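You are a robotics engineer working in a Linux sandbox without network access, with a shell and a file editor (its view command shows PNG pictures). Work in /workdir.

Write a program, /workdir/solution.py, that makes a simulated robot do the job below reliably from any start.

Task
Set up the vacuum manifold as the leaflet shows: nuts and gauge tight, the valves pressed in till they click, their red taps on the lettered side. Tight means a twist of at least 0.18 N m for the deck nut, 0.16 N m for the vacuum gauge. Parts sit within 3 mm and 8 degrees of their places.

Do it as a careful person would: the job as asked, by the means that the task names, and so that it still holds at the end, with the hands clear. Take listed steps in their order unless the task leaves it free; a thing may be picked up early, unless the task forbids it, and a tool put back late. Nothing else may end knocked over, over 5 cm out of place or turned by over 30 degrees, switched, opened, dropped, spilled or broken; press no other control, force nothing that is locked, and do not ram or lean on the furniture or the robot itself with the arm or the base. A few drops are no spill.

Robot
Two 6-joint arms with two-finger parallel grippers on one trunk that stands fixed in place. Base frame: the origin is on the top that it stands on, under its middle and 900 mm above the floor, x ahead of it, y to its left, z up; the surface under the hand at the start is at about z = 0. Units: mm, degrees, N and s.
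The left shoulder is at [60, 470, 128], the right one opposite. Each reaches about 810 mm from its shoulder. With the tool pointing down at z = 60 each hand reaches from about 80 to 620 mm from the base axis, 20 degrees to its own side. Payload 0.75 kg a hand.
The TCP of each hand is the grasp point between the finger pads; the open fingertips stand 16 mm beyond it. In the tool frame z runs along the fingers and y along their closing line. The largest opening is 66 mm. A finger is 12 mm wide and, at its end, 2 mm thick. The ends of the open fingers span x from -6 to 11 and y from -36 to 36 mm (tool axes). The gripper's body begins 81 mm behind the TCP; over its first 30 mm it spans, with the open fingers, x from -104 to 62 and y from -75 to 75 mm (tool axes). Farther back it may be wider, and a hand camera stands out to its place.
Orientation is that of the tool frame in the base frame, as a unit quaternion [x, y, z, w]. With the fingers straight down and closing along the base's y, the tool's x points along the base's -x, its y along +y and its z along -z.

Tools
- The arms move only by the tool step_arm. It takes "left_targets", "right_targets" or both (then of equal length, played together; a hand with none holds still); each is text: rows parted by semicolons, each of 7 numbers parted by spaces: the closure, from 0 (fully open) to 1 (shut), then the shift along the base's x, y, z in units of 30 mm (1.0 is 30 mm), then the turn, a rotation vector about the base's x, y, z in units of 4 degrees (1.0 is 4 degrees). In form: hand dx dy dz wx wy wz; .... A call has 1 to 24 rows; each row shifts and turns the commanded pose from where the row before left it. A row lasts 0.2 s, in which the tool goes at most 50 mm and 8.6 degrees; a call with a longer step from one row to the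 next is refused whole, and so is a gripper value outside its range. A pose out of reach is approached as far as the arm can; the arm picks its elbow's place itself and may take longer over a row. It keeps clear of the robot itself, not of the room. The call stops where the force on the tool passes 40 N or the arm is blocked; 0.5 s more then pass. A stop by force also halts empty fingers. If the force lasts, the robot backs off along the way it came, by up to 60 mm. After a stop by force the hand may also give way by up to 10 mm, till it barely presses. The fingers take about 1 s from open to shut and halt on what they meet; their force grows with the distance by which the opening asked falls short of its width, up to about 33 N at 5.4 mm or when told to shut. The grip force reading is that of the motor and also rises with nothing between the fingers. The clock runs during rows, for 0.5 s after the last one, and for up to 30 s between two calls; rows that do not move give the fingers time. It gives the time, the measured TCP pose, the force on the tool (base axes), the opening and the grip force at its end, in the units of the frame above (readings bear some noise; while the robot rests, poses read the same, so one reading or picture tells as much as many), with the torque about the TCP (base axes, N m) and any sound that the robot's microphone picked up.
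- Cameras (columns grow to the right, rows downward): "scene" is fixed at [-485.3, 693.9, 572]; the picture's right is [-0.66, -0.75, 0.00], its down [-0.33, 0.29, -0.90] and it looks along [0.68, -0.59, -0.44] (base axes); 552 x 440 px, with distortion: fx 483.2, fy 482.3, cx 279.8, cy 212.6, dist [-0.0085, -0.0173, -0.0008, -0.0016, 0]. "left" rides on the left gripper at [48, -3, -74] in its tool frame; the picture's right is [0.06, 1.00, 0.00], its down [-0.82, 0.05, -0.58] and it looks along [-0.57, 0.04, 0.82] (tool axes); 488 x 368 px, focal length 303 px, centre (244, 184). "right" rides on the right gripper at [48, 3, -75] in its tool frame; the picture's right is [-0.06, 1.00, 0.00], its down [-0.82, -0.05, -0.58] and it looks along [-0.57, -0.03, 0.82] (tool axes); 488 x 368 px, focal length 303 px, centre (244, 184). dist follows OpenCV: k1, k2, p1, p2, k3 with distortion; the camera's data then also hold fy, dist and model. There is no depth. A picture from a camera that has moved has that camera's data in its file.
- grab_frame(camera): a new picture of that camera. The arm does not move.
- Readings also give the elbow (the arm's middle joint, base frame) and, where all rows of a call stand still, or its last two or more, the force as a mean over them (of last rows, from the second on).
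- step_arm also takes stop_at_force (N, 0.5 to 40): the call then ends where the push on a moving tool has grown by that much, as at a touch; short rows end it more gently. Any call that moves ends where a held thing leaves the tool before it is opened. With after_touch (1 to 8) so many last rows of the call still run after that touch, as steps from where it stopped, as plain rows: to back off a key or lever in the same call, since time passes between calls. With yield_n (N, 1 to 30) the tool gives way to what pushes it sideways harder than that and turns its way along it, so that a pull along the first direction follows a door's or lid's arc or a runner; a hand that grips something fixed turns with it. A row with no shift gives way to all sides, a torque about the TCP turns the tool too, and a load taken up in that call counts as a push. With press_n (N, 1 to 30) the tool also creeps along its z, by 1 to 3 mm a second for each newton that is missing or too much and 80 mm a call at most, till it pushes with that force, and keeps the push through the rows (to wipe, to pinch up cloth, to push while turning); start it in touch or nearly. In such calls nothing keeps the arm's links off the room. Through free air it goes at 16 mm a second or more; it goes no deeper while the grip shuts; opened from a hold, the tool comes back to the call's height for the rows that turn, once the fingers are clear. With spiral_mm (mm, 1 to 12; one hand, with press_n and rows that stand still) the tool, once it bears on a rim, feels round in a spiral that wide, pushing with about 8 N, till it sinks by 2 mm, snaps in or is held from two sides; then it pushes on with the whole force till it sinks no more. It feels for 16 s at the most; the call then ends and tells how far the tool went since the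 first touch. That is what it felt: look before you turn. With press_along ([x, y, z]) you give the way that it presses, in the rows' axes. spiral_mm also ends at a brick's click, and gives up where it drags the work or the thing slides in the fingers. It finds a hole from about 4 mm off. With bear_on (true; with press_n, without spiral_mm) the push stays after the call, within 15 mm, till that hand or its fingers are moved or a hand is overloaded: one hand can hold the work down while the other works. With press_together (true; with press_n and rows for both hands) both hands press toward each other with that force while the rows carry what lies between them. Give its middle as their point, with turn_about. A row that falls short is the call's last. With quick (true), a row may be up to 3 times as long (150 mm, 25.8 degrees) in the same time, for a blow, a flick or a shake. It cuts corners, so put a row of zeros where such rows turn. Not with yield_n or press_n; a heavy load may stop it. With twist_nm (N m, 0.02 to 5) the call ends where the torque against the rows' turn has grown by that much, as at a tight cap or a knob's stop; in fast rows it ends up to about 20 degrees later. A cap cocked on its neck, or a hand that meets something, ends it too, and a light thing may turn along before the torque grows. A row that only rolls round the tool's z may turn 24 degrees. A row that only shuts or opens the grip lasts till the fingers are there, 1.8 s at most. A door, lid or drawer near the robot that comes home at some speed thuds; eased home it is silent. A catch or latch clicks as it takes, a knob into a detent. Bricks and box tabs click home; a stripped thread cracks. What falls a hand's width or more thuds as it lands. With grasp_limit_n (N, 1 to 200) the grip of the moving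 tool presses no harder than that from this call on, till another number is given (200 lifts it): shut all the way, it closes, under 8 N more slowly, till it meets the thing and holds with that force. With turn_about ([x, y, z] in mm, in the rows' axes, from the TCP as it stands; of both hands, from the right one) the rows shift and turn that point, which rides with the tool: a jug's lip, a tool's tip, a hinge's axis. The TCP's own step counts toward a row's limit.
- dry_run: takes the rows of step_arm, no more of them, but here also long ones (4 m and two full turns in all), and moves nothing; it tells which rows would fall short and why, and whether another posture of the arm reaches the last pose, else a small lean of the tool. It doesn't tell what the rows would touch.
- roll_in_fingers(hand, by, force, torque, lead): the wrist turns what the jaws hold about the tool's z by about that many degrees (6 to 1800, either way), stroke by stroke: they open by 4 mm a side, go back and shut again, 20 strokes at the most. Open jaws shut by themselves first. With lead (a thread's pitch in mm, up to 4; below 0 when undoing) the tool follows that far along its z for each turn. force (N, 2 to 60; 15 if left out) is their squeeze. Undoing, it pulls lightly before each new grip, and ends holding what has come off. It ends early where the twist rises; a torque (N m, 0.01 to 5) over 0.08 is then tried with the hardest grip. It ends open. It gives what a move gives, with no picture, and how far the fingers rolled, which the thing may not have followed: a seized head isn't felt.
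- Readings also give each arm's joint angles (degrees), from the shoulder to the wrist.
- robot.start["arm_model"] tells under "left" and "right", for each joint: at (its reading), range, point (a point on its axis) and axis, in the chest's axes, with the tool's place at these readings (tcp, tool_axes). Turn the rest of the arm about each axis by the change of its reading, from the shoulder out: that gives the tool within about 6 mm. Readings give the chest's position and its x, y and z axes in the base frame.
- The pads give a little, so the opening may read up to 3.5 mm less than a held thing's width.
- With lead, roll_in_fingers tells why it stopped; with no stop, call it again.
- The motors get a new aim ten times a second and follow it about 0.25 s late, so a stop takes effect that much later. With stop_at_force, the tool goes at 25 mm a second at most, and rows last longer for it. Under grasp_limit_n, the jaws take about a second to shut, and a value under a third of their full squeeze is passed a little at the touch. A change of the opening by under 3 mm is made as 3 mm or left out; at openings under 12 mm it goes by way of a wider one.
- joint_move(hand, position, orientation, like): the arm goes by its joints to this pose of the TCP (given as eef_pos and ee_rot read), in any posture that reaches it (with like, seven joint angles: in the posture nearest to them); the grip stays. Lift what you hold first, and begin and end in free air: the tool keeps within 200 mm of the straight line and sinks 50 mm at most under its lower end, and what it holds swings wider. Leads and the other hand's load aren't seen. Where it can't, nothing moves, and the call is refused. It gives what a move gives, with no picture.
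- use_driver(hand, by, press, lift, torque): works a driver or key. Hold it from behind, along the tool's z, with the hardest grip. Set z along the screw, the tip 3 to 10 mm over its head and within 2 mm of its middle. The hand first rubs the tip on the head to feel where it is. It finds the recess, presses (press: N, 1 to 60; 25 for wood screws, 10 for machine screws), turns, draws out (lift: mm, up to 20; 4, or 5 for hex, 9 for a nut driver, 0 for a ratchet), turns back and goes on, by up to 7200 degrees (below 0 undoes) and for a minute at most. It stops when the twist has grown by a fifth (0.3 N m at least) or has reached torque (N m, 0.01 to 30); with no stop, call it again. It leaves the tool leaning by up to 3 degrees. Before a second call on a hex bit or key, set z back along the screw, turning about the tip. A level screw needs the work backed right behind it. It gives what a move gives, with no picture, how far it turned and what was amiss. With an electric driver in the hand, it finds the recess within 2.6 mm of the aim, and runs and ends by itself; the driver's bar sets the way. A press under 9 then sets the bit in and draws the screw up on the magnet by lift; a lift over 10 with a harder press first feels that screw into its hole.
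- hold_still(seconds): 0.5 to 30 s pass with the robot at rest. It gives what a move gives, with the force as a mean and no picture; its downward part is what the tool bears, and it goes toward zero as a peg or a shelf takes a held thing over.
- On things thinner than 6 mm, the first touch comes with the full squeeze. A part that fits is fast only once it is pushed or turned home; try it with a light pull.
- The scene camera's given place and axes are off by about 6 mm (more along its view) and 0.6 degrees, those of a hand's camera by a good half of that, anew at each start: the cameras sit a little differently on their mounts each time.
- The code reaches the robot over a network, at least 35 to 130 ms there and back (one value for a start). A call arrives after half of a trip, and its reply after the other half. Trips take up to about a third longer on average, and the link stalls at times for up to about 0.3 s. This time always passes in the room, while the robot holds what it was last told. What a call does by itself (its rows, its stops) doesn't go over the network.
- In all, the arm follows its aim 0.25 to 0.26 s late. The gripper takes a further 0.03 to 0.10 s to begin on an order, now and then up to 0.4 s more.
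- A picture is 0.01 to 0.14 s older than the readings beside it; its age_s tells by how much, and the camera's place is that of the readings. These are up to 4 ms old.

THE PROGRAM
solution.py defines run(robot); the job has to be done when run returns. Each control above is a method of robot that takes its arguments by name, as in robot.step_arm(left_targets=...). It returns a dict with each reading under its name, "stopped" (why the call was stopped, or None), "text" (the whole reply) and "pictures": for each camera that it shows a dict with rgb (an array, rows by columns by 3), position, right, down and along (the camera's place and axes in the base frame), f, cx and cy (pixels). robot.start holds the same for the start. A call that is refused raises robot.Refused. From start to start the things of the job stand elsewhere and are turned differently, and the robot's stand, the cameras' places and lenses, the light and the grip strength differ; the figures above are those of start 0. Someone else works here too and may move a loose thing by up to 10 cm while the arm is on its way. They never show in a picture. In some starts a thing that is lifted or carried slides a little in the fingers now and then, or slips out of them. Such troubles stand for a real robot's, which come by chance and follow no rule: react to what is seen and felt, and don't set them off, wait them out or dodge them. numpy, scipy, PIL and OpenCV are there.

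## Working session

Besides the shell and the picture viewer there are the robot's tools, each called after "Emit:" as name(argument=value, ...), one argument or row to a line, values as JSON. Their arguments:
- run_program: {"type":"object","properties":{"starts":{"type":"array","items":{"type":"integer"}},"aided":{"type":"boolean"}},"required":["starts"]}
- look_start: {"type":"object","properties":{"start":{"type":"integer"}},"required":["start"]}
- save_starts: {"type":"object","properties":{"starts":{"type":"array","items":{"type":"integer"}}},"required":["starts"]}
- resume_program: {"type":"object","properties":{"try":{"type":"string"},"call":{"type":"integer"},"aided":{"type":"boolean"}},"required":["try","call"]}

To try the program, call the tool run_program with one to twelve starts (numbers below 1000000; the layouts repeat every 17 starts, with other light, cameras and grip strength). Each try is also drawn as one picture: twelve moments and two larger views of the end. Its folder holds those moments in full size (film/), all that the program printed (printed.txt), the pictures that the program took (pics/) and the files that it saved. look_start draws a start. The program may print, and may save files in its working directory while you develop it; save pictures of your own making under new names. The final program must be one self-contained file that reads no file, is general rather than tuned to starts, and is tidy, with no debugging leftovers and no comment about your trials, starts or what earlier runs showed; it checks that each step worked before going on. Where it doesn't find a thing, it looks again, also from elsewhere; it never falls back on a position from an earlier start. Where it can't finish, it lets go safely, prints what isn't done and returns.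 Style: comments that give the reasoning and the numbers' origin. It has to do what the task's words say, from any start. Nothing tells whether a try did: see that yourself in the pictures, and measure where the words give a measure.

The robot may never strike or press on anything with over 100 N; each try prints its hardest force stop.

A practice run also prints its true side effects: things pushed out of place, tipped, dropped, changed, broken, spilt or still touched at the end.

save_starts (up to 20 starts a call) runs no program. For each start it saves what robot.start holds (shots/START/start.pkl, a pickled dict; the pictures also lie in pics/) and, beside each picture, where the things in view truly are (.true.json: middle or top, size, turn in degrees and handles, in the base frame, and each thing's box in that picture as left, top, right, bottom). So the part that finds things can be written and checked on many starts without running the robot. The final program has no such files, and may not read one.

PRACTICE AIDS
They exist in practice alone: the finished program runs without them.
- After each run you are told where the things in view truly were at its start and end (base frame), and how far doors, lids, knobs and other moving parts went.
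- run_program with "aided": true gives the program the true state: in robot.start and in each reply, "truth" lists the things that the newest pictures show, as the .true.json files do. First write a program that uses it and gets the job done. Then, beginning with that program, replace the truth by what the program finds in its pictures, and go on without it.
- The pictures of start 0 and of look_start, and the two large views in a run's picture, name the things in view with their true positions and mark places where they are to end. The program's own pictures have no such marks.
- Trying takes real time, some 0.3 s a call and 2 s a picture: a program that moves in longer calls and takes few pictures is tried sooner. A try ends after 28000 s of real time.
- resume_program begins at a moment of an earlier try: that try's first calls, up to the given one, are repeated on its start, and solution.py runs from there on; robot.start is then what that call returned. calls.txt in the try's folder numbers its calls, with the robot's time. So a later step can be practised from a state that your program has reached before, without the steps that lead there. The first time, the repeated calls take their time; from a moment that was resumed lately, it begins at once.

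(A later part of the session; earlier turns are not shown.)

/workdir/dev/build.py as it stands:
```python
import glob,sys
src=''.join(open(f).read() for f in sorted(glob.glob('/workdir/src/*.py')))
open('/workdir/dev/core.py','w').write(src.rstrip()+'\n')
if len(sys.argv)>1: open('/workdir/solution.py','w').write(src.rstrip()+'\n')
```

```bash
cd /workdir; python dev/build.py x; awk 'length>120{print FILENAME": "FNR": "length}' solution.py; python -m pyflakes solution.py 2>/dev/null; grep -nE "open\(|pickle|imwrite|truth|debug|start [0-9]|trial|earlier run" solution.py; wc -l solution.py; sed -n 1,365p solution.py
```

```text
1879 solution.py
"""Sets up the vacuum manifold: trough, deck, nuts, gauge, valves, columns, funnels.

The arms' readings are off by centimetres while the fits leave about a millimetre.  So the parts
are modelled by their edges, and every hand picture refines, in one Kalman filter, where the parts
are, how they sit in the fingers and what the errors of the arms and cameras are.
Units: mm, degrees (radians inside twists), N.  Poses are 4 x 4 matrices.
"""
from collections import Counter, namedtuple
from contextlib import suppress
from functools import partial
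from itertools import product

import cv2
import numpy as np
from scipy.spatial.transform import Rotation

UP = np.array([0.0, 0.0, 1.0])
DEG = np.pi / 180


class Trouble(Exception):
    """A step that could not be done."""


# ---------------------------------------------------------------------------- geometry

def frame(rotation=None, origin=(0, 0, 0)):
    pose = np.eye(4)
    pose[:3, 3] = origin
    if rotation is not None:
        pose[:3, :3] = rotation
    return pose


def rotation_of(vector):
    return cv2.Rodrigues(np.array(vector, float))[0]


def vector_of(rotation):
    return Rotation.from_matrix(rotation).as_rotvec()


def at(x=0.0, y=0.0, z=0.0, yaw=0.0):
    return frame(rotation_of(UP * yaw * DEG), (x, y, z))


def inv(pose):
    return frame(pose[:3, :3].T, -pose[:3, :3].T @ pose[:3, 3])


def exp(twist):
    return frame(rotation_of(twist[3:]), twist[:3])


def apply(pose, points):
    return np.asarray(points, float) @ pose[:3, :3].T + pose[:3, 3]


def gap(start, end):
    """The shift and the turn, in world axes, that lead from one pose to another."""
    return np.r_[end[:3, 3] - start[:3, 3], vector_of(end[:3, :3] @ start[:3, :3].T)]


def adjoint(pose):
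    """Turns a small motion in a frame's own axes into one about the world's origin."""
    rotation = pose[:3, :3]
    out = np.zeros((6, 6))
    out[:3, :3] = out[3:, 3:] = rotation
    out[:3, 3:] = np.cross(pose[:3, 3], rotation.T).T
    return out


def bearing(vector):
    return np.arctan2(vector[1], vector[0]) / DEG


def yaw_of(pose):
    return bearing(pose[:, 0])


def tilt_of(pose):
    """How far a frame's z leans from that of the frame it is given in."""
    return np.arccos(np.clip(pose[2, 2], -1, 1)) / DEG


def on_bench(pose):
    """The upright pose on the bench right under this one."""
    return at(*pose[:2, 3], 0, yaw_of(pose))


def wrap(angle, period=360):
    return (angle + period / 2) % period - period / 2


def spread(shift, turn):
    """Standard deviations of a twist, from mm and degrees (one value or one per axis)."""
    return np.r_[np.broadcast_to(shift, 3), np.broadcast_to(turn, 3) * DEG]


def pointing(x, y, z, yaw=0.0, lean=0.0):
    """A tool pose with the fingers down; the camera looks towards yaw, and lean tips them so."""
    return at(x, y, z, yaw) @ frame(rotation_of([0, (180 - lean) * DEG, 0]))


def heading(pose):
    """Where a tool's camera looks."""
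    return wrap(yaw_of(pose) + 180)


# ---------------------------------------------------------------------------- the parts' edges

# How the colour changes across an edge: the weights of red, green and blue that are larger on
# the inner side.  ANY takes either sign; NONE marks an edge that does not show.
ANY, DARK, BLUE, WARM, RED, GREEN, NONE = range(7)
TINT = np.array([[1 / 3] * 3, [-1 / 3] * 3, [-.6, 0, .6], [.6, 0, -.6],
                 [.6, -.6, 0], [-.4, .8, -.4], [0, 0, 0]], np.float32)


class Shape:
    """Points on a part's edges, and boxes and drums for what it hides.

    A row holds the point, the edge's direction, the normals of its two faces, the outward
    direction, the colour change as an outline and as a fold, and the edge's number.
    """

    def __init__(self):
        self.rows = np.zeros((0, 18))
        self.tubes, self.boxes, self.drums = [], [], []
        self.bulk = []                        # boxes to keep off, where one round it all is too coarse

    def add(self, points, along, face1, face2, outward, rim, fold):
        vectors = [np.broadcast_to(v, points.shape) for v in (along, face1, face2, outward)]
        marks = np.tile([rim, fold, len(self.rows)], (len(points), 1))
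        self.rows = np.vstack([self.rows, np.hstack([points, *vectors, marks])])

    def line(self, start, end, face1, face2, rim=ANY, fold=ANY, step=2.0):
        start, end = np.array(start, float), np.array(end, float)
        length = np.linalg.norm(end - start)
        count = max(2, round(length / step))
        points = start + (np.arange(count)[:, None] + .5) / count * (end - start)
        self.add(points, (end - start) / length, face1, face2, np.add(face1, face2), rim, fold)

    def box(self, low, high, rim=ANY, fold=ANY, solid=True, upright=True, foot=True, step=2.0):
        corners, axes = np.array([low, high], float), np.eye(3)
        for axis in range(3 if upright else 2):
            i, j = [k for k in range(3) if k != axis]
            for side_i in (0, 1):
                for side_j in (0, 1) if foot or axis == 2 else (1,):
                    ends = corners.copy()
                    ends[:, i], ends[:, j] = corners[side_i, i], corners[side_j, j]
                    self.line(*ends, axes[i] * (2 * side_i - 1), axes[j] * (2 * side_j - 1),
                              rim, fold, step)
        if solid:
            self.boxes.append(corners)

    def hollow(self, x, half_length, half_width, z):
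        """The upper edge of a rectangular recess."""
        for side in (-1, 1):
            dx, dy = side * half_length, side * half_width
            self.line((x - half_length, dy, z), (x + half_length, dy, z), UP, (0, -side, 0))
            self.line((x + dx, -half_width, z), (x + dx, half_width, z), UP, (-side, 0, 0))

    def ring(self, radius, z, rim=ANY, fold=ANY, face=1, x=0.0, side=UP):
        """The upper (face 1) or lower (face -1) rim of a cylinder, or a circle on a flat side (face 0)."""
        angle = np.linspace(0, 2 * np.pi, int(np.clip(6 * radius, 16, 90)), endpoint=False)
        out = np.c_[np.cos(angle), np.sin(angle), 0 * angle]
        faces = (UP * face, out, out + UP * face, rim, fold) if face else (side, side, out, rim, rim)
        self.add((x, 0, z) + radius * out, np.cross(UP, out), *faces)

    def tube(self, radius, low, high, kind=ANY, x=0.0):
        self.tubes.append((x, radius, low, high, kind))
        self.drums.append((x, radius, low, high))

    def edges(self, eye):
        """All rows, with the outlines of the cylinders as they show from this place."""
        rows = [self.rows]
        for number, (x, radius, low, high, kind) in enumerate(self.tubes):
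            toward = np.r_[eye[0] - x, eye[1], 0]
            distance = max(np.linalg.norm(toward), radius * 1.01)
            toward /= distance
            for side in (-1, 1):
                out = rotation_of(UP * side * np.arccos(radius / distance)) @ toward
                heights = np.arange(low + .6, high, 1.2)
                block = np.tile(np.r_[(x, 0, 0) + radius * out, UP, toward, -toward, out,
                                      kind, kind, -1 - number], (len(heights), 1))
                block[:, 2] = heights
                rows.append(block)
        return np.vstack(rows)

    def corners(self):
        """The corners of a box round it."""
        low, high = self.rows[:, :3].min(0) * (1, 1, 0), self.rows[:, :3].max(0)
        return np.array([low, high])

    def lying(self, tilt, roll=0):
        """Its pose on the bench when it has fallen over towards x."""
        rotation = rotation_of([0, tilt * DEG, 0]) @ rotation_of(UP * roll * DEG)
        return frame(rotation, -UP * (self.rows[:, :3] @ rotation[2]).min())

    def hides(self, points, eye):
        """Which points lie behind the solids; these are shrunk so as to spare their own edges."""
        ray = eye - points
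        ray[np.abs(ray) < 1e-6] = 1e-6
        hidden = np.zeros(len(points), bool)
        for low, high in self.boxes:
            a, b = (low + .3 - points) / ray, (high - .3 - points) / ray
            enter, leave = np.minimum(a, b).max(1), np.maximum(a, b).min(1)
            hidden |= (leave > np.maximum(enter, 0)) & (enter < 1)
        for x, radius, low, high in self.drums:
            offset = points[:, :2] - (x, 0)
            square, mixed = (ray[:, :2] ** 2).sum(1), (offset * ray[:, :2]).sum(1)
            root = mixed ** 2 - square * ((offset ** 2).sum(1) - (radius - .3) ** 2)
            half = np.sqrt(np.maximum(root, 0))
            a, b = (low + .3 - points[:, 2]) / ray[:, 2], (high - .3 - points[:, 2]) / ray[:, 2]
            enter = np.maximum((-mixed - half) / square, np.minimum(a, b))
            leave = np.minimum((-mixed + half) / square, np.maximum(a, b))
            hidden |= (root > 0) & (leave > np.maximum(enter, 0)) & (enter < 1)
        return hidden


# The parts' sizes were measured in pictures.  Each origin is under the part's middle.
# The base's x runs towards the gauge post; its lettered side, opposite the barb, faces -y.
BODY_X, BODY_TOP, STUD_TOP = -30.0, 60.0, 84.0
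POST_X, POST_TOP, BRASS_TOP = 142.6, 50.0, 61.0
END_FOR_END = at(2 * BODY_X, yaw=180)         # a turn that leaves the body as it looked
STUDS = (-105.0, 105.0)                       # along the deck, from its middle
PORTS = (-60.0, -20.0, 20.0, 60.0)
RACK_HOLES = (-67.5, -22.5, 22.5, 67.5)
DECK_TOP, TROUGH_TOP, NUT_TOP, GAUGE_TOP = 12.0, 43.0, 15.0, 35.0
VALVE_TOP, COLUMN_TOP, FUNNEL_TOP = 41.0, 36.0, 58.0


def base_shape():
    shape = Shape()
    top = BODY_TOP - .4                       # what shows as the edge is the middle of a chamfer
    shape.box((-164.7, -49.5, 0), (164.7, 49.5, 9.5), upright=False, foot=False)
    shape.box((BODY_X - 119.9, -28.8, 9.5), (BODY_X + 119.9, 28.8, top), solid=False)
    shape.hollow(BODY_X, 90.2, 24.2, top)
    for low, high in (((-120, -29), (120, -24.2)), ((-120, 24.2), (120, 29)),
                      ((-120, -29), (-90.2, 29)), ((90.2, -29), (120, 29))):
        shape.boxes.append(np.array([(*low, 0), (*high, top)]) + (BODY_X, 0, 0))
    for stud in STUDS:
        shape.tube(2.9, top, STUD_TOP - .5, x=BODY_X + stud)
        shape.ring(2.9, STUD_TOP - .5, fold=NONE, x=BODY_X + stud)
        shape.ring(2.9, top, face=-1, x=BODY_X + stud)
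    shape.tube(3, POST_TOP, BRASS_TOP, WARM, POST_X)
    shape.ring(3, BRASS_TOP, WARM, NONE, x=POST_X)
    shape.ring(3, POST_TOP, WARM, face=-1, x=POST_X)
    for k in range(6):
        first, face, corner, next_face = (at(yaw=60 * k + 30 * i)[:3, 0] for i in (1, 2, 3, 4))
        first, corner = 12 * first + (POST_X, 0, 0), 12 * corner + (POST_X, 0, 0)
        shape.line(first + UP * POST_TOP, corner + UP * POST_TOP, UP, face)
        shape.line(corner + UP * 10, corner + UP * POST_TOP, face, next_face)
    shape.drums.append((POST_X, 10.4, 0, POST_TOP))
    shape.bulk = [((-165, -50, 0), (165, 50, 10)), ((-150, -29, 0), (90, 29, STUD_TOP)),
                  ((90, -12, 0), (155, 50, BRASS_TOP))]
    return shape


def deck_shape():
    shape = Shape()
    top = DECK_TOP - .2
    shape.box((-120, -29, 0), (120, 29, top), BLUE)
    for port in PORTS:
        shape.ring(8.55, top, WARM, face=0, x=port)       # white is warmer than the deck's blue
        shape.ring(3.2, top, DARK, face=0, x=port)
    for stud in STUDS:
        shape.ring(3.4, top, DARK, face=0, x=stud)
    return shape


def trough_shape():
    shape = Shape()
    top = TROUGH_TOP - .2
    shape.box((-87.8, -22.1, 1), (87.8, 22.1, top), WARM)
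    shape.hollow(0, 85.4, 19.7, top)
    for side in (-1, 1):
        shape.line((5.9 * side, -19.7, top), (5.9 * side, 19.7, top), UP, (side, 0, 0))
    return shape


def rack_shape(half_width):
    shape = Shape()
    shape.box((-89.7, -half_width, 0), (89.7, half_width, 18), foot=False)
    return shape


def nut_shape():
    shape = Shape()
    shape.ring(13, NUT_TOP - .1, DARK)
    shape.ring(3.2, NUT_TOP, DARK, face=0)
    shape.ring(13, 2.2, DARK, face=-1)
    shape.tube(13, 2.2, NUT_TOP, DARK)
    return shape


def gauge_shape():
    shape = Shape()
    shape.ring(1.5, GAUGE_TOP, DARK, face=0)
    shape.ring(19.6, GAUGE_TOP, face=0)
    shape.ring(20.85, GAUGE_TOP - .1, fold=NONE)
    shape.ring(22, 33.55, rim=NONE)
    shape.ring(22, 17.9, face=-1)
    shape.tube(22, 17.9, 33.55)
    shape.tube(8.6, 0, 14.5, WARM)
    shape.ring(8.6, 0, WARM, face=-1)
    shape.ring(8.6, 14.5, WARM, face=0, side=-UP)
    shape.ring(4.5, 0, DARK, face=0, side=-UP)
    return shape


def valve_shape():
    """The tap is on its -y side."""
    shape = Shape()
    shape.ring(6.85, VALVE_TOP, face=0)
    shape.ring(4.8, VALVE_TOP, face=0)
    shape.ring(3.1, VALVE_TOP - 1.65, DARK, face=0)
    shape.tube(6.85, 10, VALVE_TOP - 1.65)
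    shape.box((-8.8, -12.65, 17.2), (8.8, -10, 19.8), RED, NONE, step=1)
    return shape


def column_shape():
    shape = Shape()
    shape.ring(7.5, COLUMN_TOP)               # in the hand's shadow its blue is nearly black
    shape.ring(5.8, COLUMN_TOP, DARK, face=0)
    shape.ring(4.3, COLUMN_TOP - 1.5, DARK, face=0)
    shape.tube(6.3, 10, COLUMN_TOP - 3)
    shape.ring(6.3, 10, face=-1)
    shape.drums.append((0, 7.5, COLUMN_TOP - 3, COLUMN_TOP - 1.5))
    return shape


def funnel_shape():
    shape = Shape()
    shape.ring(11.55, FUNNEL_TOP)
    shape.ring(9.65, FUNNEL_TOP, face=0)
    shape.ring(11.55, 53, GREEN, GREEN, face=-1)
    shape.tube(11.55, 25, 53)
    shape.drums += [(0, 11.55, 53, FUNNEL_TOP - 1.5), (0, 9, 20, 25)]
    return shape


def finger_outline(opening, side):
    """A finger's outline as its camera sees it, in the tool frame, from the base of its far edge
    round the tip to its knuckle; fitted to pictures at several openings."""
    corners = np.array([(-25.4, 6.3, -45), (-2.56, -.1, 17), (7.3, .1, 17.5), (7.3, 1, 17.5),
                        (14.8, 17.5, -20), (17.4, 23.2, -33), (17.4, 120, -33)])
    return (corners + (0, opening / 2, 0)) * (1, side, 1)


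def finger_shape(opening):
    shape = Shape()
    for side in (-1, 1):
        outline = finger_outline(opening, side)
        for k, out in ((0, -side), (1, -side), (3, side)):
            along = outline[k + 1] - outline[k]
            shape.add(np.linspace(outline[k], outline[k + 1], 32)[1:-1], along / np.linalg.norm(along),
                      -UP, -UP, (0, out, 0), DARK, DARK)
    return shape


# ---------------------------------------------------------------------------- pictures

class Picture:
```

```bash
cd /workdir; cat src/c_vision.py src/d_world.py
```

```text
# ---------------------------------------------------------------------------- pictures

class Picture:
    """A hand camera's picture, white-balanced, with the searches for edges in it."""

    def __init__(self, data):
        rgb = data["rgb"].astype(np.float32)
        sample = rgb[::4, ::4].reshape(-1, 3)
        light = sample.mean(1)
        grey = (light >= np.median(light)) & (np.ptp(sample, axis=1) < .4 * light + 1)
        # Most of what is bright is the grey bench or white paper: scale that to a neutral 150.
        white = np.median(sample[grey] if grey.sum() > 50 else sample, 0) + 1
        self.rgb = cv2.GaussianBlur(rgb * (150 / white).astype(np.float32), (0, 0), .6)
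        self.focal = data["f"]
        self.centre = np.array([data["cx"], data["cy"]]) - .5      # in pixel indices
        self.size = np.array(rgb.shape[1::-1])
        self.fingers = np.zeros(rgb.shape[:2], np.uint8)
        self.slopes = [cv2.Sobel(self.rgb, -1, *order, scale=.25) @ TINT.T for order in ((1, 0), (0, 1))]

    def project(self, points):
        return points[..., :2] / np.maximum(points[..., 2:], 1) * self.focal + self.centre

    def mask_fingers(self, tool_in_camera, opening):
        for side in (-1, 1):
            outline = self.project(apply(tool_in_camera, finger_outline(opening, side)))
            below = outline[1] + 3 * (outline[0] - outline[1])
            polygon = np.vstack([below, outline, (outline[-1, 0], below[1])])
            cv2.fillPoly(self.fingers, [polygon.round().astype(np.int32)], 1)
        self.fingers = cv2.dilate(self.fingers, np.ones((7, 7)))

    def shows(self, pixels):
        inside = ((pixels > 3) & (pixels < self.size - 4)).all(-1)
        u, v = np.moveaxis(np.clip(pixels.round().astype(int), 0, self.size - 1), -1, 0)
        return inside & (self.fingers[v, u] == 0)

    def normals(self, pose, points, along, outward):
        """The pixels of edge points and the edges' outward normals there."""
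        pixels = self.project(apply(pose, points))
        along, outward = (self.project(apply(pose, points + .05 * v)) - pixels
                          for v in (along, outward))
        normal = along[:, ::-1] * (1, -1) / (np.linalg.norm(along, axis=1)[:, None] + 1e-9)
        return pixels, normal * np.where((normal * outward).sum(1) < 0, -1, 1)[:, None]

    def visible(self, shape, pose, screens=()):
        """A shape's edge points that show, about 2.5 px apart: points, pixels, normals, kinds.

        The poses are in the camera's frame; screens are other shapes with theirs.
        """
        eye = inv(pose)[:3, 3]
        rows = shape.edges(eye)
        sight = eye - rows[:, :3]
        sight /= np.linalg.norm(sight, axis=1)[:, None]
        facing = np.array([(rows[:, k:k + 3] * sight).sum(1) for k in (6, 9)])
        rows[:, 15] = np.where(facing.min(0) > 0, rows[:, 16], rows[:, 15])
        seen = apply(pose, rows[:, :3])
        rows = rows[(facing.max(0) > .03) & (rows[:, 15] != NONE) & (seen[:, 2] > 20)
                    & self.shows(self.project(seen))]
        for other, other_pose in [(shape, pose), *screens]:
            if len(rows):
                back = inv(other_pose)
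                rows = rows[~other.hides(apply(back @ pose, rows[:, :3]), back[:3, 3])]
        pixels, normal = self.normals(pose, rows[:, :3], rows[:, 3:6], rows[:, 12:15])
        keep = np.unique(np.c_[pixels // 2.5, rows[:, 17]], axis=0, return_index=True)[1]
        return rows[keep, :3], pixels[keep], normal[keep], rows[keep, 15].astype(int)

    def search(self, pixels, normal, kind, reach):
        """The three strongest edges of the right kind along each normal: offsets, strengths."""
        steps = np.arange(-reach - 1, reach + 1.01, .5)
        profile = 0
        for aside in (-1, 0, 1):
            line = (pixels + aside * normal[:, ::-1] * (1, -1))[:, None]
            line = (line + steps[:, None] * normal[:, None]).astype(np.float32)
            profile += cv2.remap(self.rgb, line, None, cv2.INTER_CUBIC,
                                 borderMode=cv2.BORDER_REPLICATE) / 3
        value = np.einsum("ndc,nc->nd", profile, TINT[kind])
        slope = value[:, :-2] - value[:, 2:]
        slope = np.where(kind[:, None] == ANY, np.abs(slope), slope)
        before, here, after = slope[:, :-2], slope[:, 1:-1], slope[:, 2:]
        peak = np.where((here >= before) & (here > after) & (here > 2.5), here, 0)  # over the grain
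        offset = steps[2:-2] + .25 * (before - after) / np.minimum(before - 2 * here + after, -1e-6)
        best = np.argsort(-peak, 1)[:, :3]
        strength = np.take_along_axis(peak, best, 1)
        strength[strength < .25 * strength[:, :1]] = 0
        return np.where(strength > 0, np.take_along_axis(offset, best, 1), 99), strength

    def rate(self, pixels, normal, kind):
        """The edge scores of points; the pixels may hold many tries of them, one in each row."""
        u, v = np.moveaxis(np.clip(pixels.round().astype(int), 0, self.size - 1), -1, 0)
        (du, dv), (nx, ny) = (slope[v, u, kind] for slope in self.slopes), normal.T.astype(np.float32)
        return edge_score(du * nx + dv * ny, du * ny - dv * nx, kind) * (self.fingers[v, u] == 0)

    def scan(self, camera, parts, low, high, yaws, count=4):
        """The likeliest places of a thing that stands on the bench between two corners (x, y).

        Seen from above, the plane of a level edge shifts just as the thing does.  So the picture
        is redrawn on each such plane and the edges are slid over it, turn by turn.
        """
        rows = []
        for shape, pose in parts:
            own = shape.edges(1e5 * pose[2, :3])
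            own = own[(np.maximum(own[:, 6:9] @ pose[2, :3], own[:, 9:12] @ pose[2, :3]) > .3)
                      & (np.abs(own[:, 3:6] @ pose[2, :3]) < .7) & (own[:, 15] != NONE)]
            rows.extend(np.c_[apply(pose, own[:, :3]), own[:, 12:15] @ pose[:3, :3].T, own[:, 15]])
        rows = np.array(rows)
        for shape, pose in parts:
            rows = rows[~shape.hides(apply(inv(pose), rows[:, :3]), 1e5 * pose[2, :3])]
        rows = rows[::1 + len(rows) // 200]
        layer = 1 + len(np.unique(rows[:, 2].round())) // 6      # a slanted rim would need many planes
        rows[:, 2] = (rows[:, 2] / layer).round() * layer
        cell = 2.0
        margin = int(np.linalg.norm(rows[:, :2], axis=1).max() / cell) + 2
        xs, ys = (np.arange(a - margin * cell, b + margin * cell, cell) for a, b in zip(low, high))
        grid = np.stack(np.meshgrid(xs, ys, [0.0], indexing="ij"), -1)[:, :, 0]
        nx, ny = len(xs) - 2 * margin, len(ys) - 2 * margin
        planes, maps = {}, {}

        def response(z, kind, direction):
            if z not in planes:
                pixels = self.project(apply(inv(camera), grid + UP * z))
                flat = cv2.remap(cv2.GaussianBlur(self.rgb, (0, 0), .7), pixels.astype(np.float32),
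                                 None, cv2.INTER_LINEAR)
                planes[z] = ([cv2.Sobel(flat, -1, *order, scale=.25) for order in ((0, 1), (1, 0))],
                             cv2.erode(self.shows(pixels).astype(np.uint8), np.ones((3, 3))))
            if (z, kind, direction) not in maps:
                (dx, dy), shown = planes[z]
                dx, dy = dx @ TINT[kind], dy @ TINT[kind]
                c, s = np.cos(direction * np.pi / 12), np.sin(direction * np.pi / 12)
                value = edge_score(dx * c + dy * s, dx * s - dy * c, kind).astype(np.float32)
                # A point that shows no edge counts against the place; a hidden one is neutral.
                maps[z, kind, direction] = (cv2.dilate(value, np.ones((3, 3))) - .3) * shown
            return maps[z, kind, direction]

        best, best_yaw = np.full((nx, ny), -1e9, np.float32), np.zeros((nx, ny))
        for yaw in yaws:
            turn = at(yaw=yaw)
            cells = (apply(turn, rows[:, :3])[:, :2] / cell).round().astype(int) + margin
            out = apply(turn, rows[:, 3:6])
            directions = (np.arctan2(out[:, 1], out[:, 0]) * 12 / np.pi).round().astype(int) % 24
            score = np.zeros((nx, ny), np.float32)
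            for (i, j), direction, row in zip(cells, directions, rows):
                score += response(round(row[2]), int(row[6]), direction)[i:i + nx, j:j + ny]
            score = cv2.blur(score, (3, 3))
            best_yaw[score > best] = yaw
            best = np.maximum(best, score)
        places = []
        for _ in range(count):
            i, j = np.unravel_index(best.argmax(), best.shape)
            if best[i, j] > .25 * len(rows):
                places.append(at(xs[i + margin], ys[j + margin], 0, best_yaw[i, j]))
            best[max(i - 6, 0):i + 7, max(j - 6, 0):j + 7] = -1e9
        return places


def edge_score(across, along, kind):
    """Near 1 where the colour changes clearly, straight across the edge and in the right sense."""
    across = np.where(kind == ANY, np.abs(across), np.maximum(-across, 0))
    return across ** 2 / (across ** 2 + 8 * along ** 2 + 25)


# ---------------------------------------------------------------------------- the estimate

class Node:
    """A frame that hangs on another, or on the bench.  Its small errors are six of the states."""

    def __init__(self, world, name="", shape=None, hold=None):
        self.world, self.name, self.shape, self.hold = world, name, shape, hold
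        self.parent, self.local, self.known = None, np.eye(4), False
        self.seats, self.source = {}, None    # its places on other parts; where it was picked up
        self.in_hand = None                   # how it sat in the fingers when it was let go
        self.slot = world.new_states(6)
        world.nodes.append(self)

    def pose(self):
        return self.parent.pose() @ self.local if self.parent else self.local

    def jacobian(self):
        """How the states move this frame in the world."""
        matrix = self.parent.jacobian() if self.parent else np.zeros((6, len(self.world.cov)))
        matrix[:, self.slot] += adjoint(self.pose())
        return matrix

    def nudge(self, change):
        self.local = self.local @ exp(change[self.slot])

    def root(self):
        """The lowest part of the stack that this one belongs to."""
        return self.parent.root() if self.parent and self.parent.shape else self

    def stack(self):
        return [part for part in self.world.parts() if part.root() is self]

    def put(self, parent, local, sigma, about=np.eye(4)):
        """Start afresh from this pose."""
        self.parent, self.local, self.known = parent, local, True
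        self.world.cov[self.slot] = self.world.cov[:, self.slot] = 0
        self.loosen(sigma, about)
        return self

    def loosen(self, sigma, about=np.eye(4)):
        """Allow for a motion of this size in the axes of a frame, which is given in this one."""
        motion = adjoint(about) * sigma
        self.world.cov[self.slot, self.slot] += motion @ motion.T

    def hand_to(self, parent, sigma):
        """Hang on another frame from now on, without moving."""
        pose, motion = self.pose(), self.jacobian()
        if parent:
            motion -= parent.jacobian()
        change = np.eye(len(self.world.cov))
        change[self.slot] = adjoint(inv(pose)) @ motion
        self.world.cov = change @ self.world.cov @ change.T
        self.parent, self.local = parent, inv(parent.pose()) @ pose if parent else pose
        self.loosen(sigma)

    def reframe(self, change):
        """Shift and turn the frame on the part, which stays as certain as it was."""
        self.local, motion, cov = self.local @ change, adjoint(inv(change)), self.world.cov
        cov[self.slot] = motion @ cov[self.slot]
        cov[:, self.slot] = cov[:, self.slot] @ motion.T

    def lose(self):
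        """Its place is unknown from now on; the last pose stays as a hint for the search."""
        self.parent, self.local, self.known = None, self.pose(), False


class World:
    """The poses of all frames with their joint covariance: an iterated Kalman filter."""

    # However many points a part shows, its model is only so exact.
    MODEL_ERROR = spread(.15, .1)

    def __init__(self):
        self.nodes, self.cov = [], np.zeros((0, 0))

    def new_states(self, count):
        self.cov = np.pad(self.cov, (0, count))
        return slice(len(self.cov) - count, len(self.cov))

    def save(self):
        return self.cov.copy(), [dict(vars(node)) for node in self.nodes]

    def restore(self, saved):
        self.cov = saved[0].copy()
        for node, values in zip(self.nodes, saved[1]):
            vars(node).update(values)

    def parts(self):
        return [node for node in self.nodes if node.shape and node.root().known]

    def sightings(self, picture, camera, parts):
        """For each of these parts that should show: points, pixels, normals, kinds."""
        back = inv(camera.pose())
        poses = {part: back @ part.pose() for part in self.parts()}
        found = {}
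        for part in parts:
            screens = [(other.shape, pose) for other, pose in poses.items() if other is not part]
            sighting = picture.visible(part.shape, poses[part], screens)
            if len(sighting[0]) >= 6:
                found[part] = sighting
        return found

    @staticmethod
    def gradients(picture, pose, points, normal):
        """How far the pixels go along their normals when the part moves in its own axes."""
        seen = apply(pose, points)
        slope = np.c_[normal, -(normal * seen[:, :2]).sum(1) / seen[:, 2]]
        slope = slope * picture.focal / seen[:, 2:] @ pose[:3, :3]
        return np.c_[slope, np.cross(points, slope)]

    @staticmethod
    def relative(part, camera):
        """How the states move a part against the camera, in the part's axes."""
        return adjoint(inv(part.pose())) @ (part.jacobian() - camera.jacobian())

    def nudge(self, change):
        for node in self.nodes:
            node.nudge(change)

    def fit(self, picture, camera, sight, reaches, guess=0):
        """Move the states so that the edges which sight() lists lie on those of the picture.

        It begins at a guess of that move, and searches the edges within each reach (px) in turn.
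        """
        size = len(self.cov)
        total, gain = np.zeros(size) + guess, self.cov
        self.nudge(total)
        for reach in reaches:
            matches = {}
            for part, (points, pixels, normal, kind) in sight().items():
                offset, strength = picture.search(pixels, normal, kind, reach)
                matches[part] = (points, normal, offset + (pixels * normal).sum(1)[:, None],
                                 np.minimum(strength / 10, 1), self.relative(part, camera))
            # The width of the robust weights shrinks from the search's reach to an edge's noise.
            for width in np.geomspace(reach, max(.6, reach / 6), 4):
                back = inv(camera.pose())
                information, pull = np.zeros((size, size)), np.zeros(size)
                for part, (points, normal, target, trust, motion) in matches.items():
                    pose = back @ part.pose()
                    miss = target - (picture.project(apply(pose, points)) * normal).sum(1)[:, None]
                    weight = trust / (1 + (miss / width) ** 2) ** 2
                    pick = np.arange(len(points)), weight.argmax(1)
                    rows = self.gradients(picture, pose, points, normal)
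                    weighted = rows.T * weight[pick] / (1.5 * width) ** 2
                    capped = np.linalg.solve(np.eye(6) + weighted @ rows * self.MODEL_ERROR ** 2,
                                             weighted)
                    information += motion.T @ (capped @ rows) @ motion
                    pull += motion.T @ (capped @ miss[pick])
                gain = np.linalg.solve(np.eye(size) + self.cov @ information, self.cov)
                change = gain @ (pull + information @ total) - total
                total += change
                self.nudge(change)
        self.cov = (gain + gain.T) / 2

    def guesses(self, picture, camera, sightings, count):
        """Moves of the states that lay a stack on the picture's edges, the best first.

        The three ways in which its place in the picture is least certain are tried on a grid.
        """
        body = next(iter(sightings))
        pose, motion = inv(camera.pose()) @ body.pose(), self.relative(body, camera)
        points = np.vstack([apply(inv(body.pose()) @ part.pose(), seen[0]) for part, seen in sightings.items()])
        pixels, normal, kind = (np.concatenate([seen[k] for seen in sightings.values()]) for k in (1, 2, 3))
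        every = slice(None, None, 1 + len(points) // 120)
        points, pixels, normal, kind = points[every], pixels[every], normal[every], kind[every]
        own = np.linalg.cholesky(motion @ self.cov @ motion.T + np.diag(spread(.01, .01) ** 2))
        flow = np.stack([self.gradients(picture, pose, points, np.tile(axis, (len(points), 1)))
                         for axis in np.eye(2)], 1).reshape(-1, 6) @ own
        _, sizes, ways = np.linalg.svd(flow / len(points) ** .5, full_matrices=False)
        spans = np.minimum(3 * sizes[:3], 60)
        step = max(1.5, (np.prod(2 * spans + 2) / 15000) ** (1 / 3))
        grid = np.stack(np.meshgrid(*(np.arange(-(span // step), span // step + 1) * step for span in spans)), -1)
        grid = grid.reshape(-1, 3)
        grid = grid[np.square(grid / sizes[:3]).sum(1) < 10]
        tries = grid / sizes[:3] @ ways[:3]
        score = picture.rate(pixels + (tries @ flow.T).reshape(len(tries), -1, 2), normal, kind).sum(1)
        score *= np.exp(-.03 * np.square(tries).sum(1))
        for _ in range(count):
            best = score.argmax()
            if score[best] > 0:
                yield self.cov @ motion.T @ np.linalg.solve(own.T, tries[best])
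            score[np.linalg.norm(grid - grid[best], axis=1) < 5] = 0

    def doubt(self, picture, camera, sightings):
        """How uncertain it is, in px, where these edges lie."""
        variance = []
        for part, (points, _, normal, _) in sightings.items():
            pose = inv(camera.pose()) @ part.pose()
            rows = self.gradients(picture, pose, points, normal) @ self.relative(part, camera)
            variance.extend(((rows @ self.cov) * rows).sum(1))
        return np.sqrt(np.percentile(variance, 85))

    def pitches(self, camera):
        """Moves of the states that span the doubt about a camera's pitch, if that is over a degree.

        A wrong pitch stretches a long thing, and its far end may then fit the wrong edges.
        """
        rate = camera.pose()[:3, 0] @ camera.jacobian()[3:]
        sigma = np.sqrt(rate @ self.cov @ rate)
        return [share / sigma * self.cov @ rate for share in ((0, -1.5, 1.5) if sigma > DEG else (0,))]

    def widen(self, part, camera):
        """Take the part's place against the camera as three times less certain."""
        motion = self.relative(part, camera)
        shared = self.cov @ motion.T
        self.cov = self.cov + 8 * shared @ np.linalg.solve(motion @ shared + np.eye(6) * 1e-9, shared.T)

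    def match(self, picture, camera, stack, enough=.53, rounds=2):
        """Fit a stack of parts, after sliding it to where it matches best.

        Short of a good fit, a second round searches more widely and has to do clearly better.
        Returns each part's counts of points; if none fits, nothing is learnt and None is returned.
        """
        sight = partial(self.sightings, picture, camera, stack)
        seen = sight()
        if not seen:
            return None
        start, best = self.save(), (enough, None, self.save())
        for handicap in (0, .07)[:rounds]:
            if best[1] and best[0] > .68:
                break
            self.restore(start)
            if handicap:
                self.widen(stack[0], camera)
            saved = self.save()
            # A long reach copes with a wrong turn or distance, a short one with edges close together.
            searches = [(12, 7, 4, 3, 2)] * int(handicap > 0 or self.doubt(picture, camera, seen) > 15)
            slid = product(self.guesses(picture, camera, seen, 2), searches + [(4, 3, 2), (2, 2, 2)])
            for guess, reaches in [*slid, *product([0], searches)]:
                self.restore(saved)
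                self.fit(picture, camera, sight, reaches, guess)
                score, counts = self.agreement(picture, camera, stack)
                if score - handicap > best[0]:
                    best = (score - handicap, counts, self.save())
                if best[0] > .72:
                    break
        self.restore(best[2])
        return best[1]

    def agreement(self, picture, camera, stack):
        """A score from 0 to 1, and for each part how many points should show and lie on an edge.

        A long part fits along its sides even in the wrong place.  So the score is the share of
        the evidence that the picture bears out, as a geometric mean over the six ways to move.
        """
        counts, evidence, root = {}, np.zeros((2, 6, 6)), stack[0].root().pose()
        for part, (points, pixels, normal, kind) in self.sightings(picture, camera, stack).items():
            offset = picture.search(pixels, normal, kind, 3)[0]
            offset = np.take_along_axis(offset, np.abs(offset).argmin(1)[:, None], 1)
            met = (np.abs(offset[:, 0]) < .9) & (picture.rate(pixels + offset * normal, normal, kind) > .2)
            counts[part] = np.array([len(pixels), met.sum()])
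            rows = self.gradients(picture, inv(camera.pose()) @ root, apply(inv(root) @ part.pose(), points), normal)
            evidence += [rows.T @ rows, rows.T * np.maximum(met, .01) @ rows]
        whole, borne = np.linalg.det(evidence + np.eye(6) * 1e-3)
        return (borne / whole) ** (1 / 6) * bool(counts), counts

    def update(self, picture, camera, wanted=None, ignored=None):
        """Learn from a picture, stack by stack; returns the lowest parts of those that fit."""
        stacks = {}
        parts = [part for part in self.parts() if part is not ignored]
        for part, seen in self.sightings(picture, camera, parts).items():
            stacks.setdefault(part.root(), {})[part] = seen
        sizes = {root: sum(len(seen[0]) for seen in stack.values()) for root, stack in stacks.items()}
        fitted = []
        for root in sorted(stacks, key=sizes.get, reverse=True):
            doubt = self.doubt(picture, camera, stacks[root])
            seen = apply(inv(camera.pose()) @ root.pose(), root.shape.rows[:, :3])
            share = picture.shows(picture.project(seen)).mean()
            # A glimpse of a thing can fit in a wrong place, so it only counts where well foreseen.
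            if sizes[root] >= 30 and (root is wanted or doubt < (20 if share > .6 else 8)):
                if self.match(picture, camera, list(stacks[root]), rounds=1 + (root is wanted)):
                    fitted.append(root)
        return fitted
```

```bash
cd /workdir; cp solution.py dev/solution53.py; rm -rf src_bak53; cp -r src src_bak53
```

```text
(no output)
```

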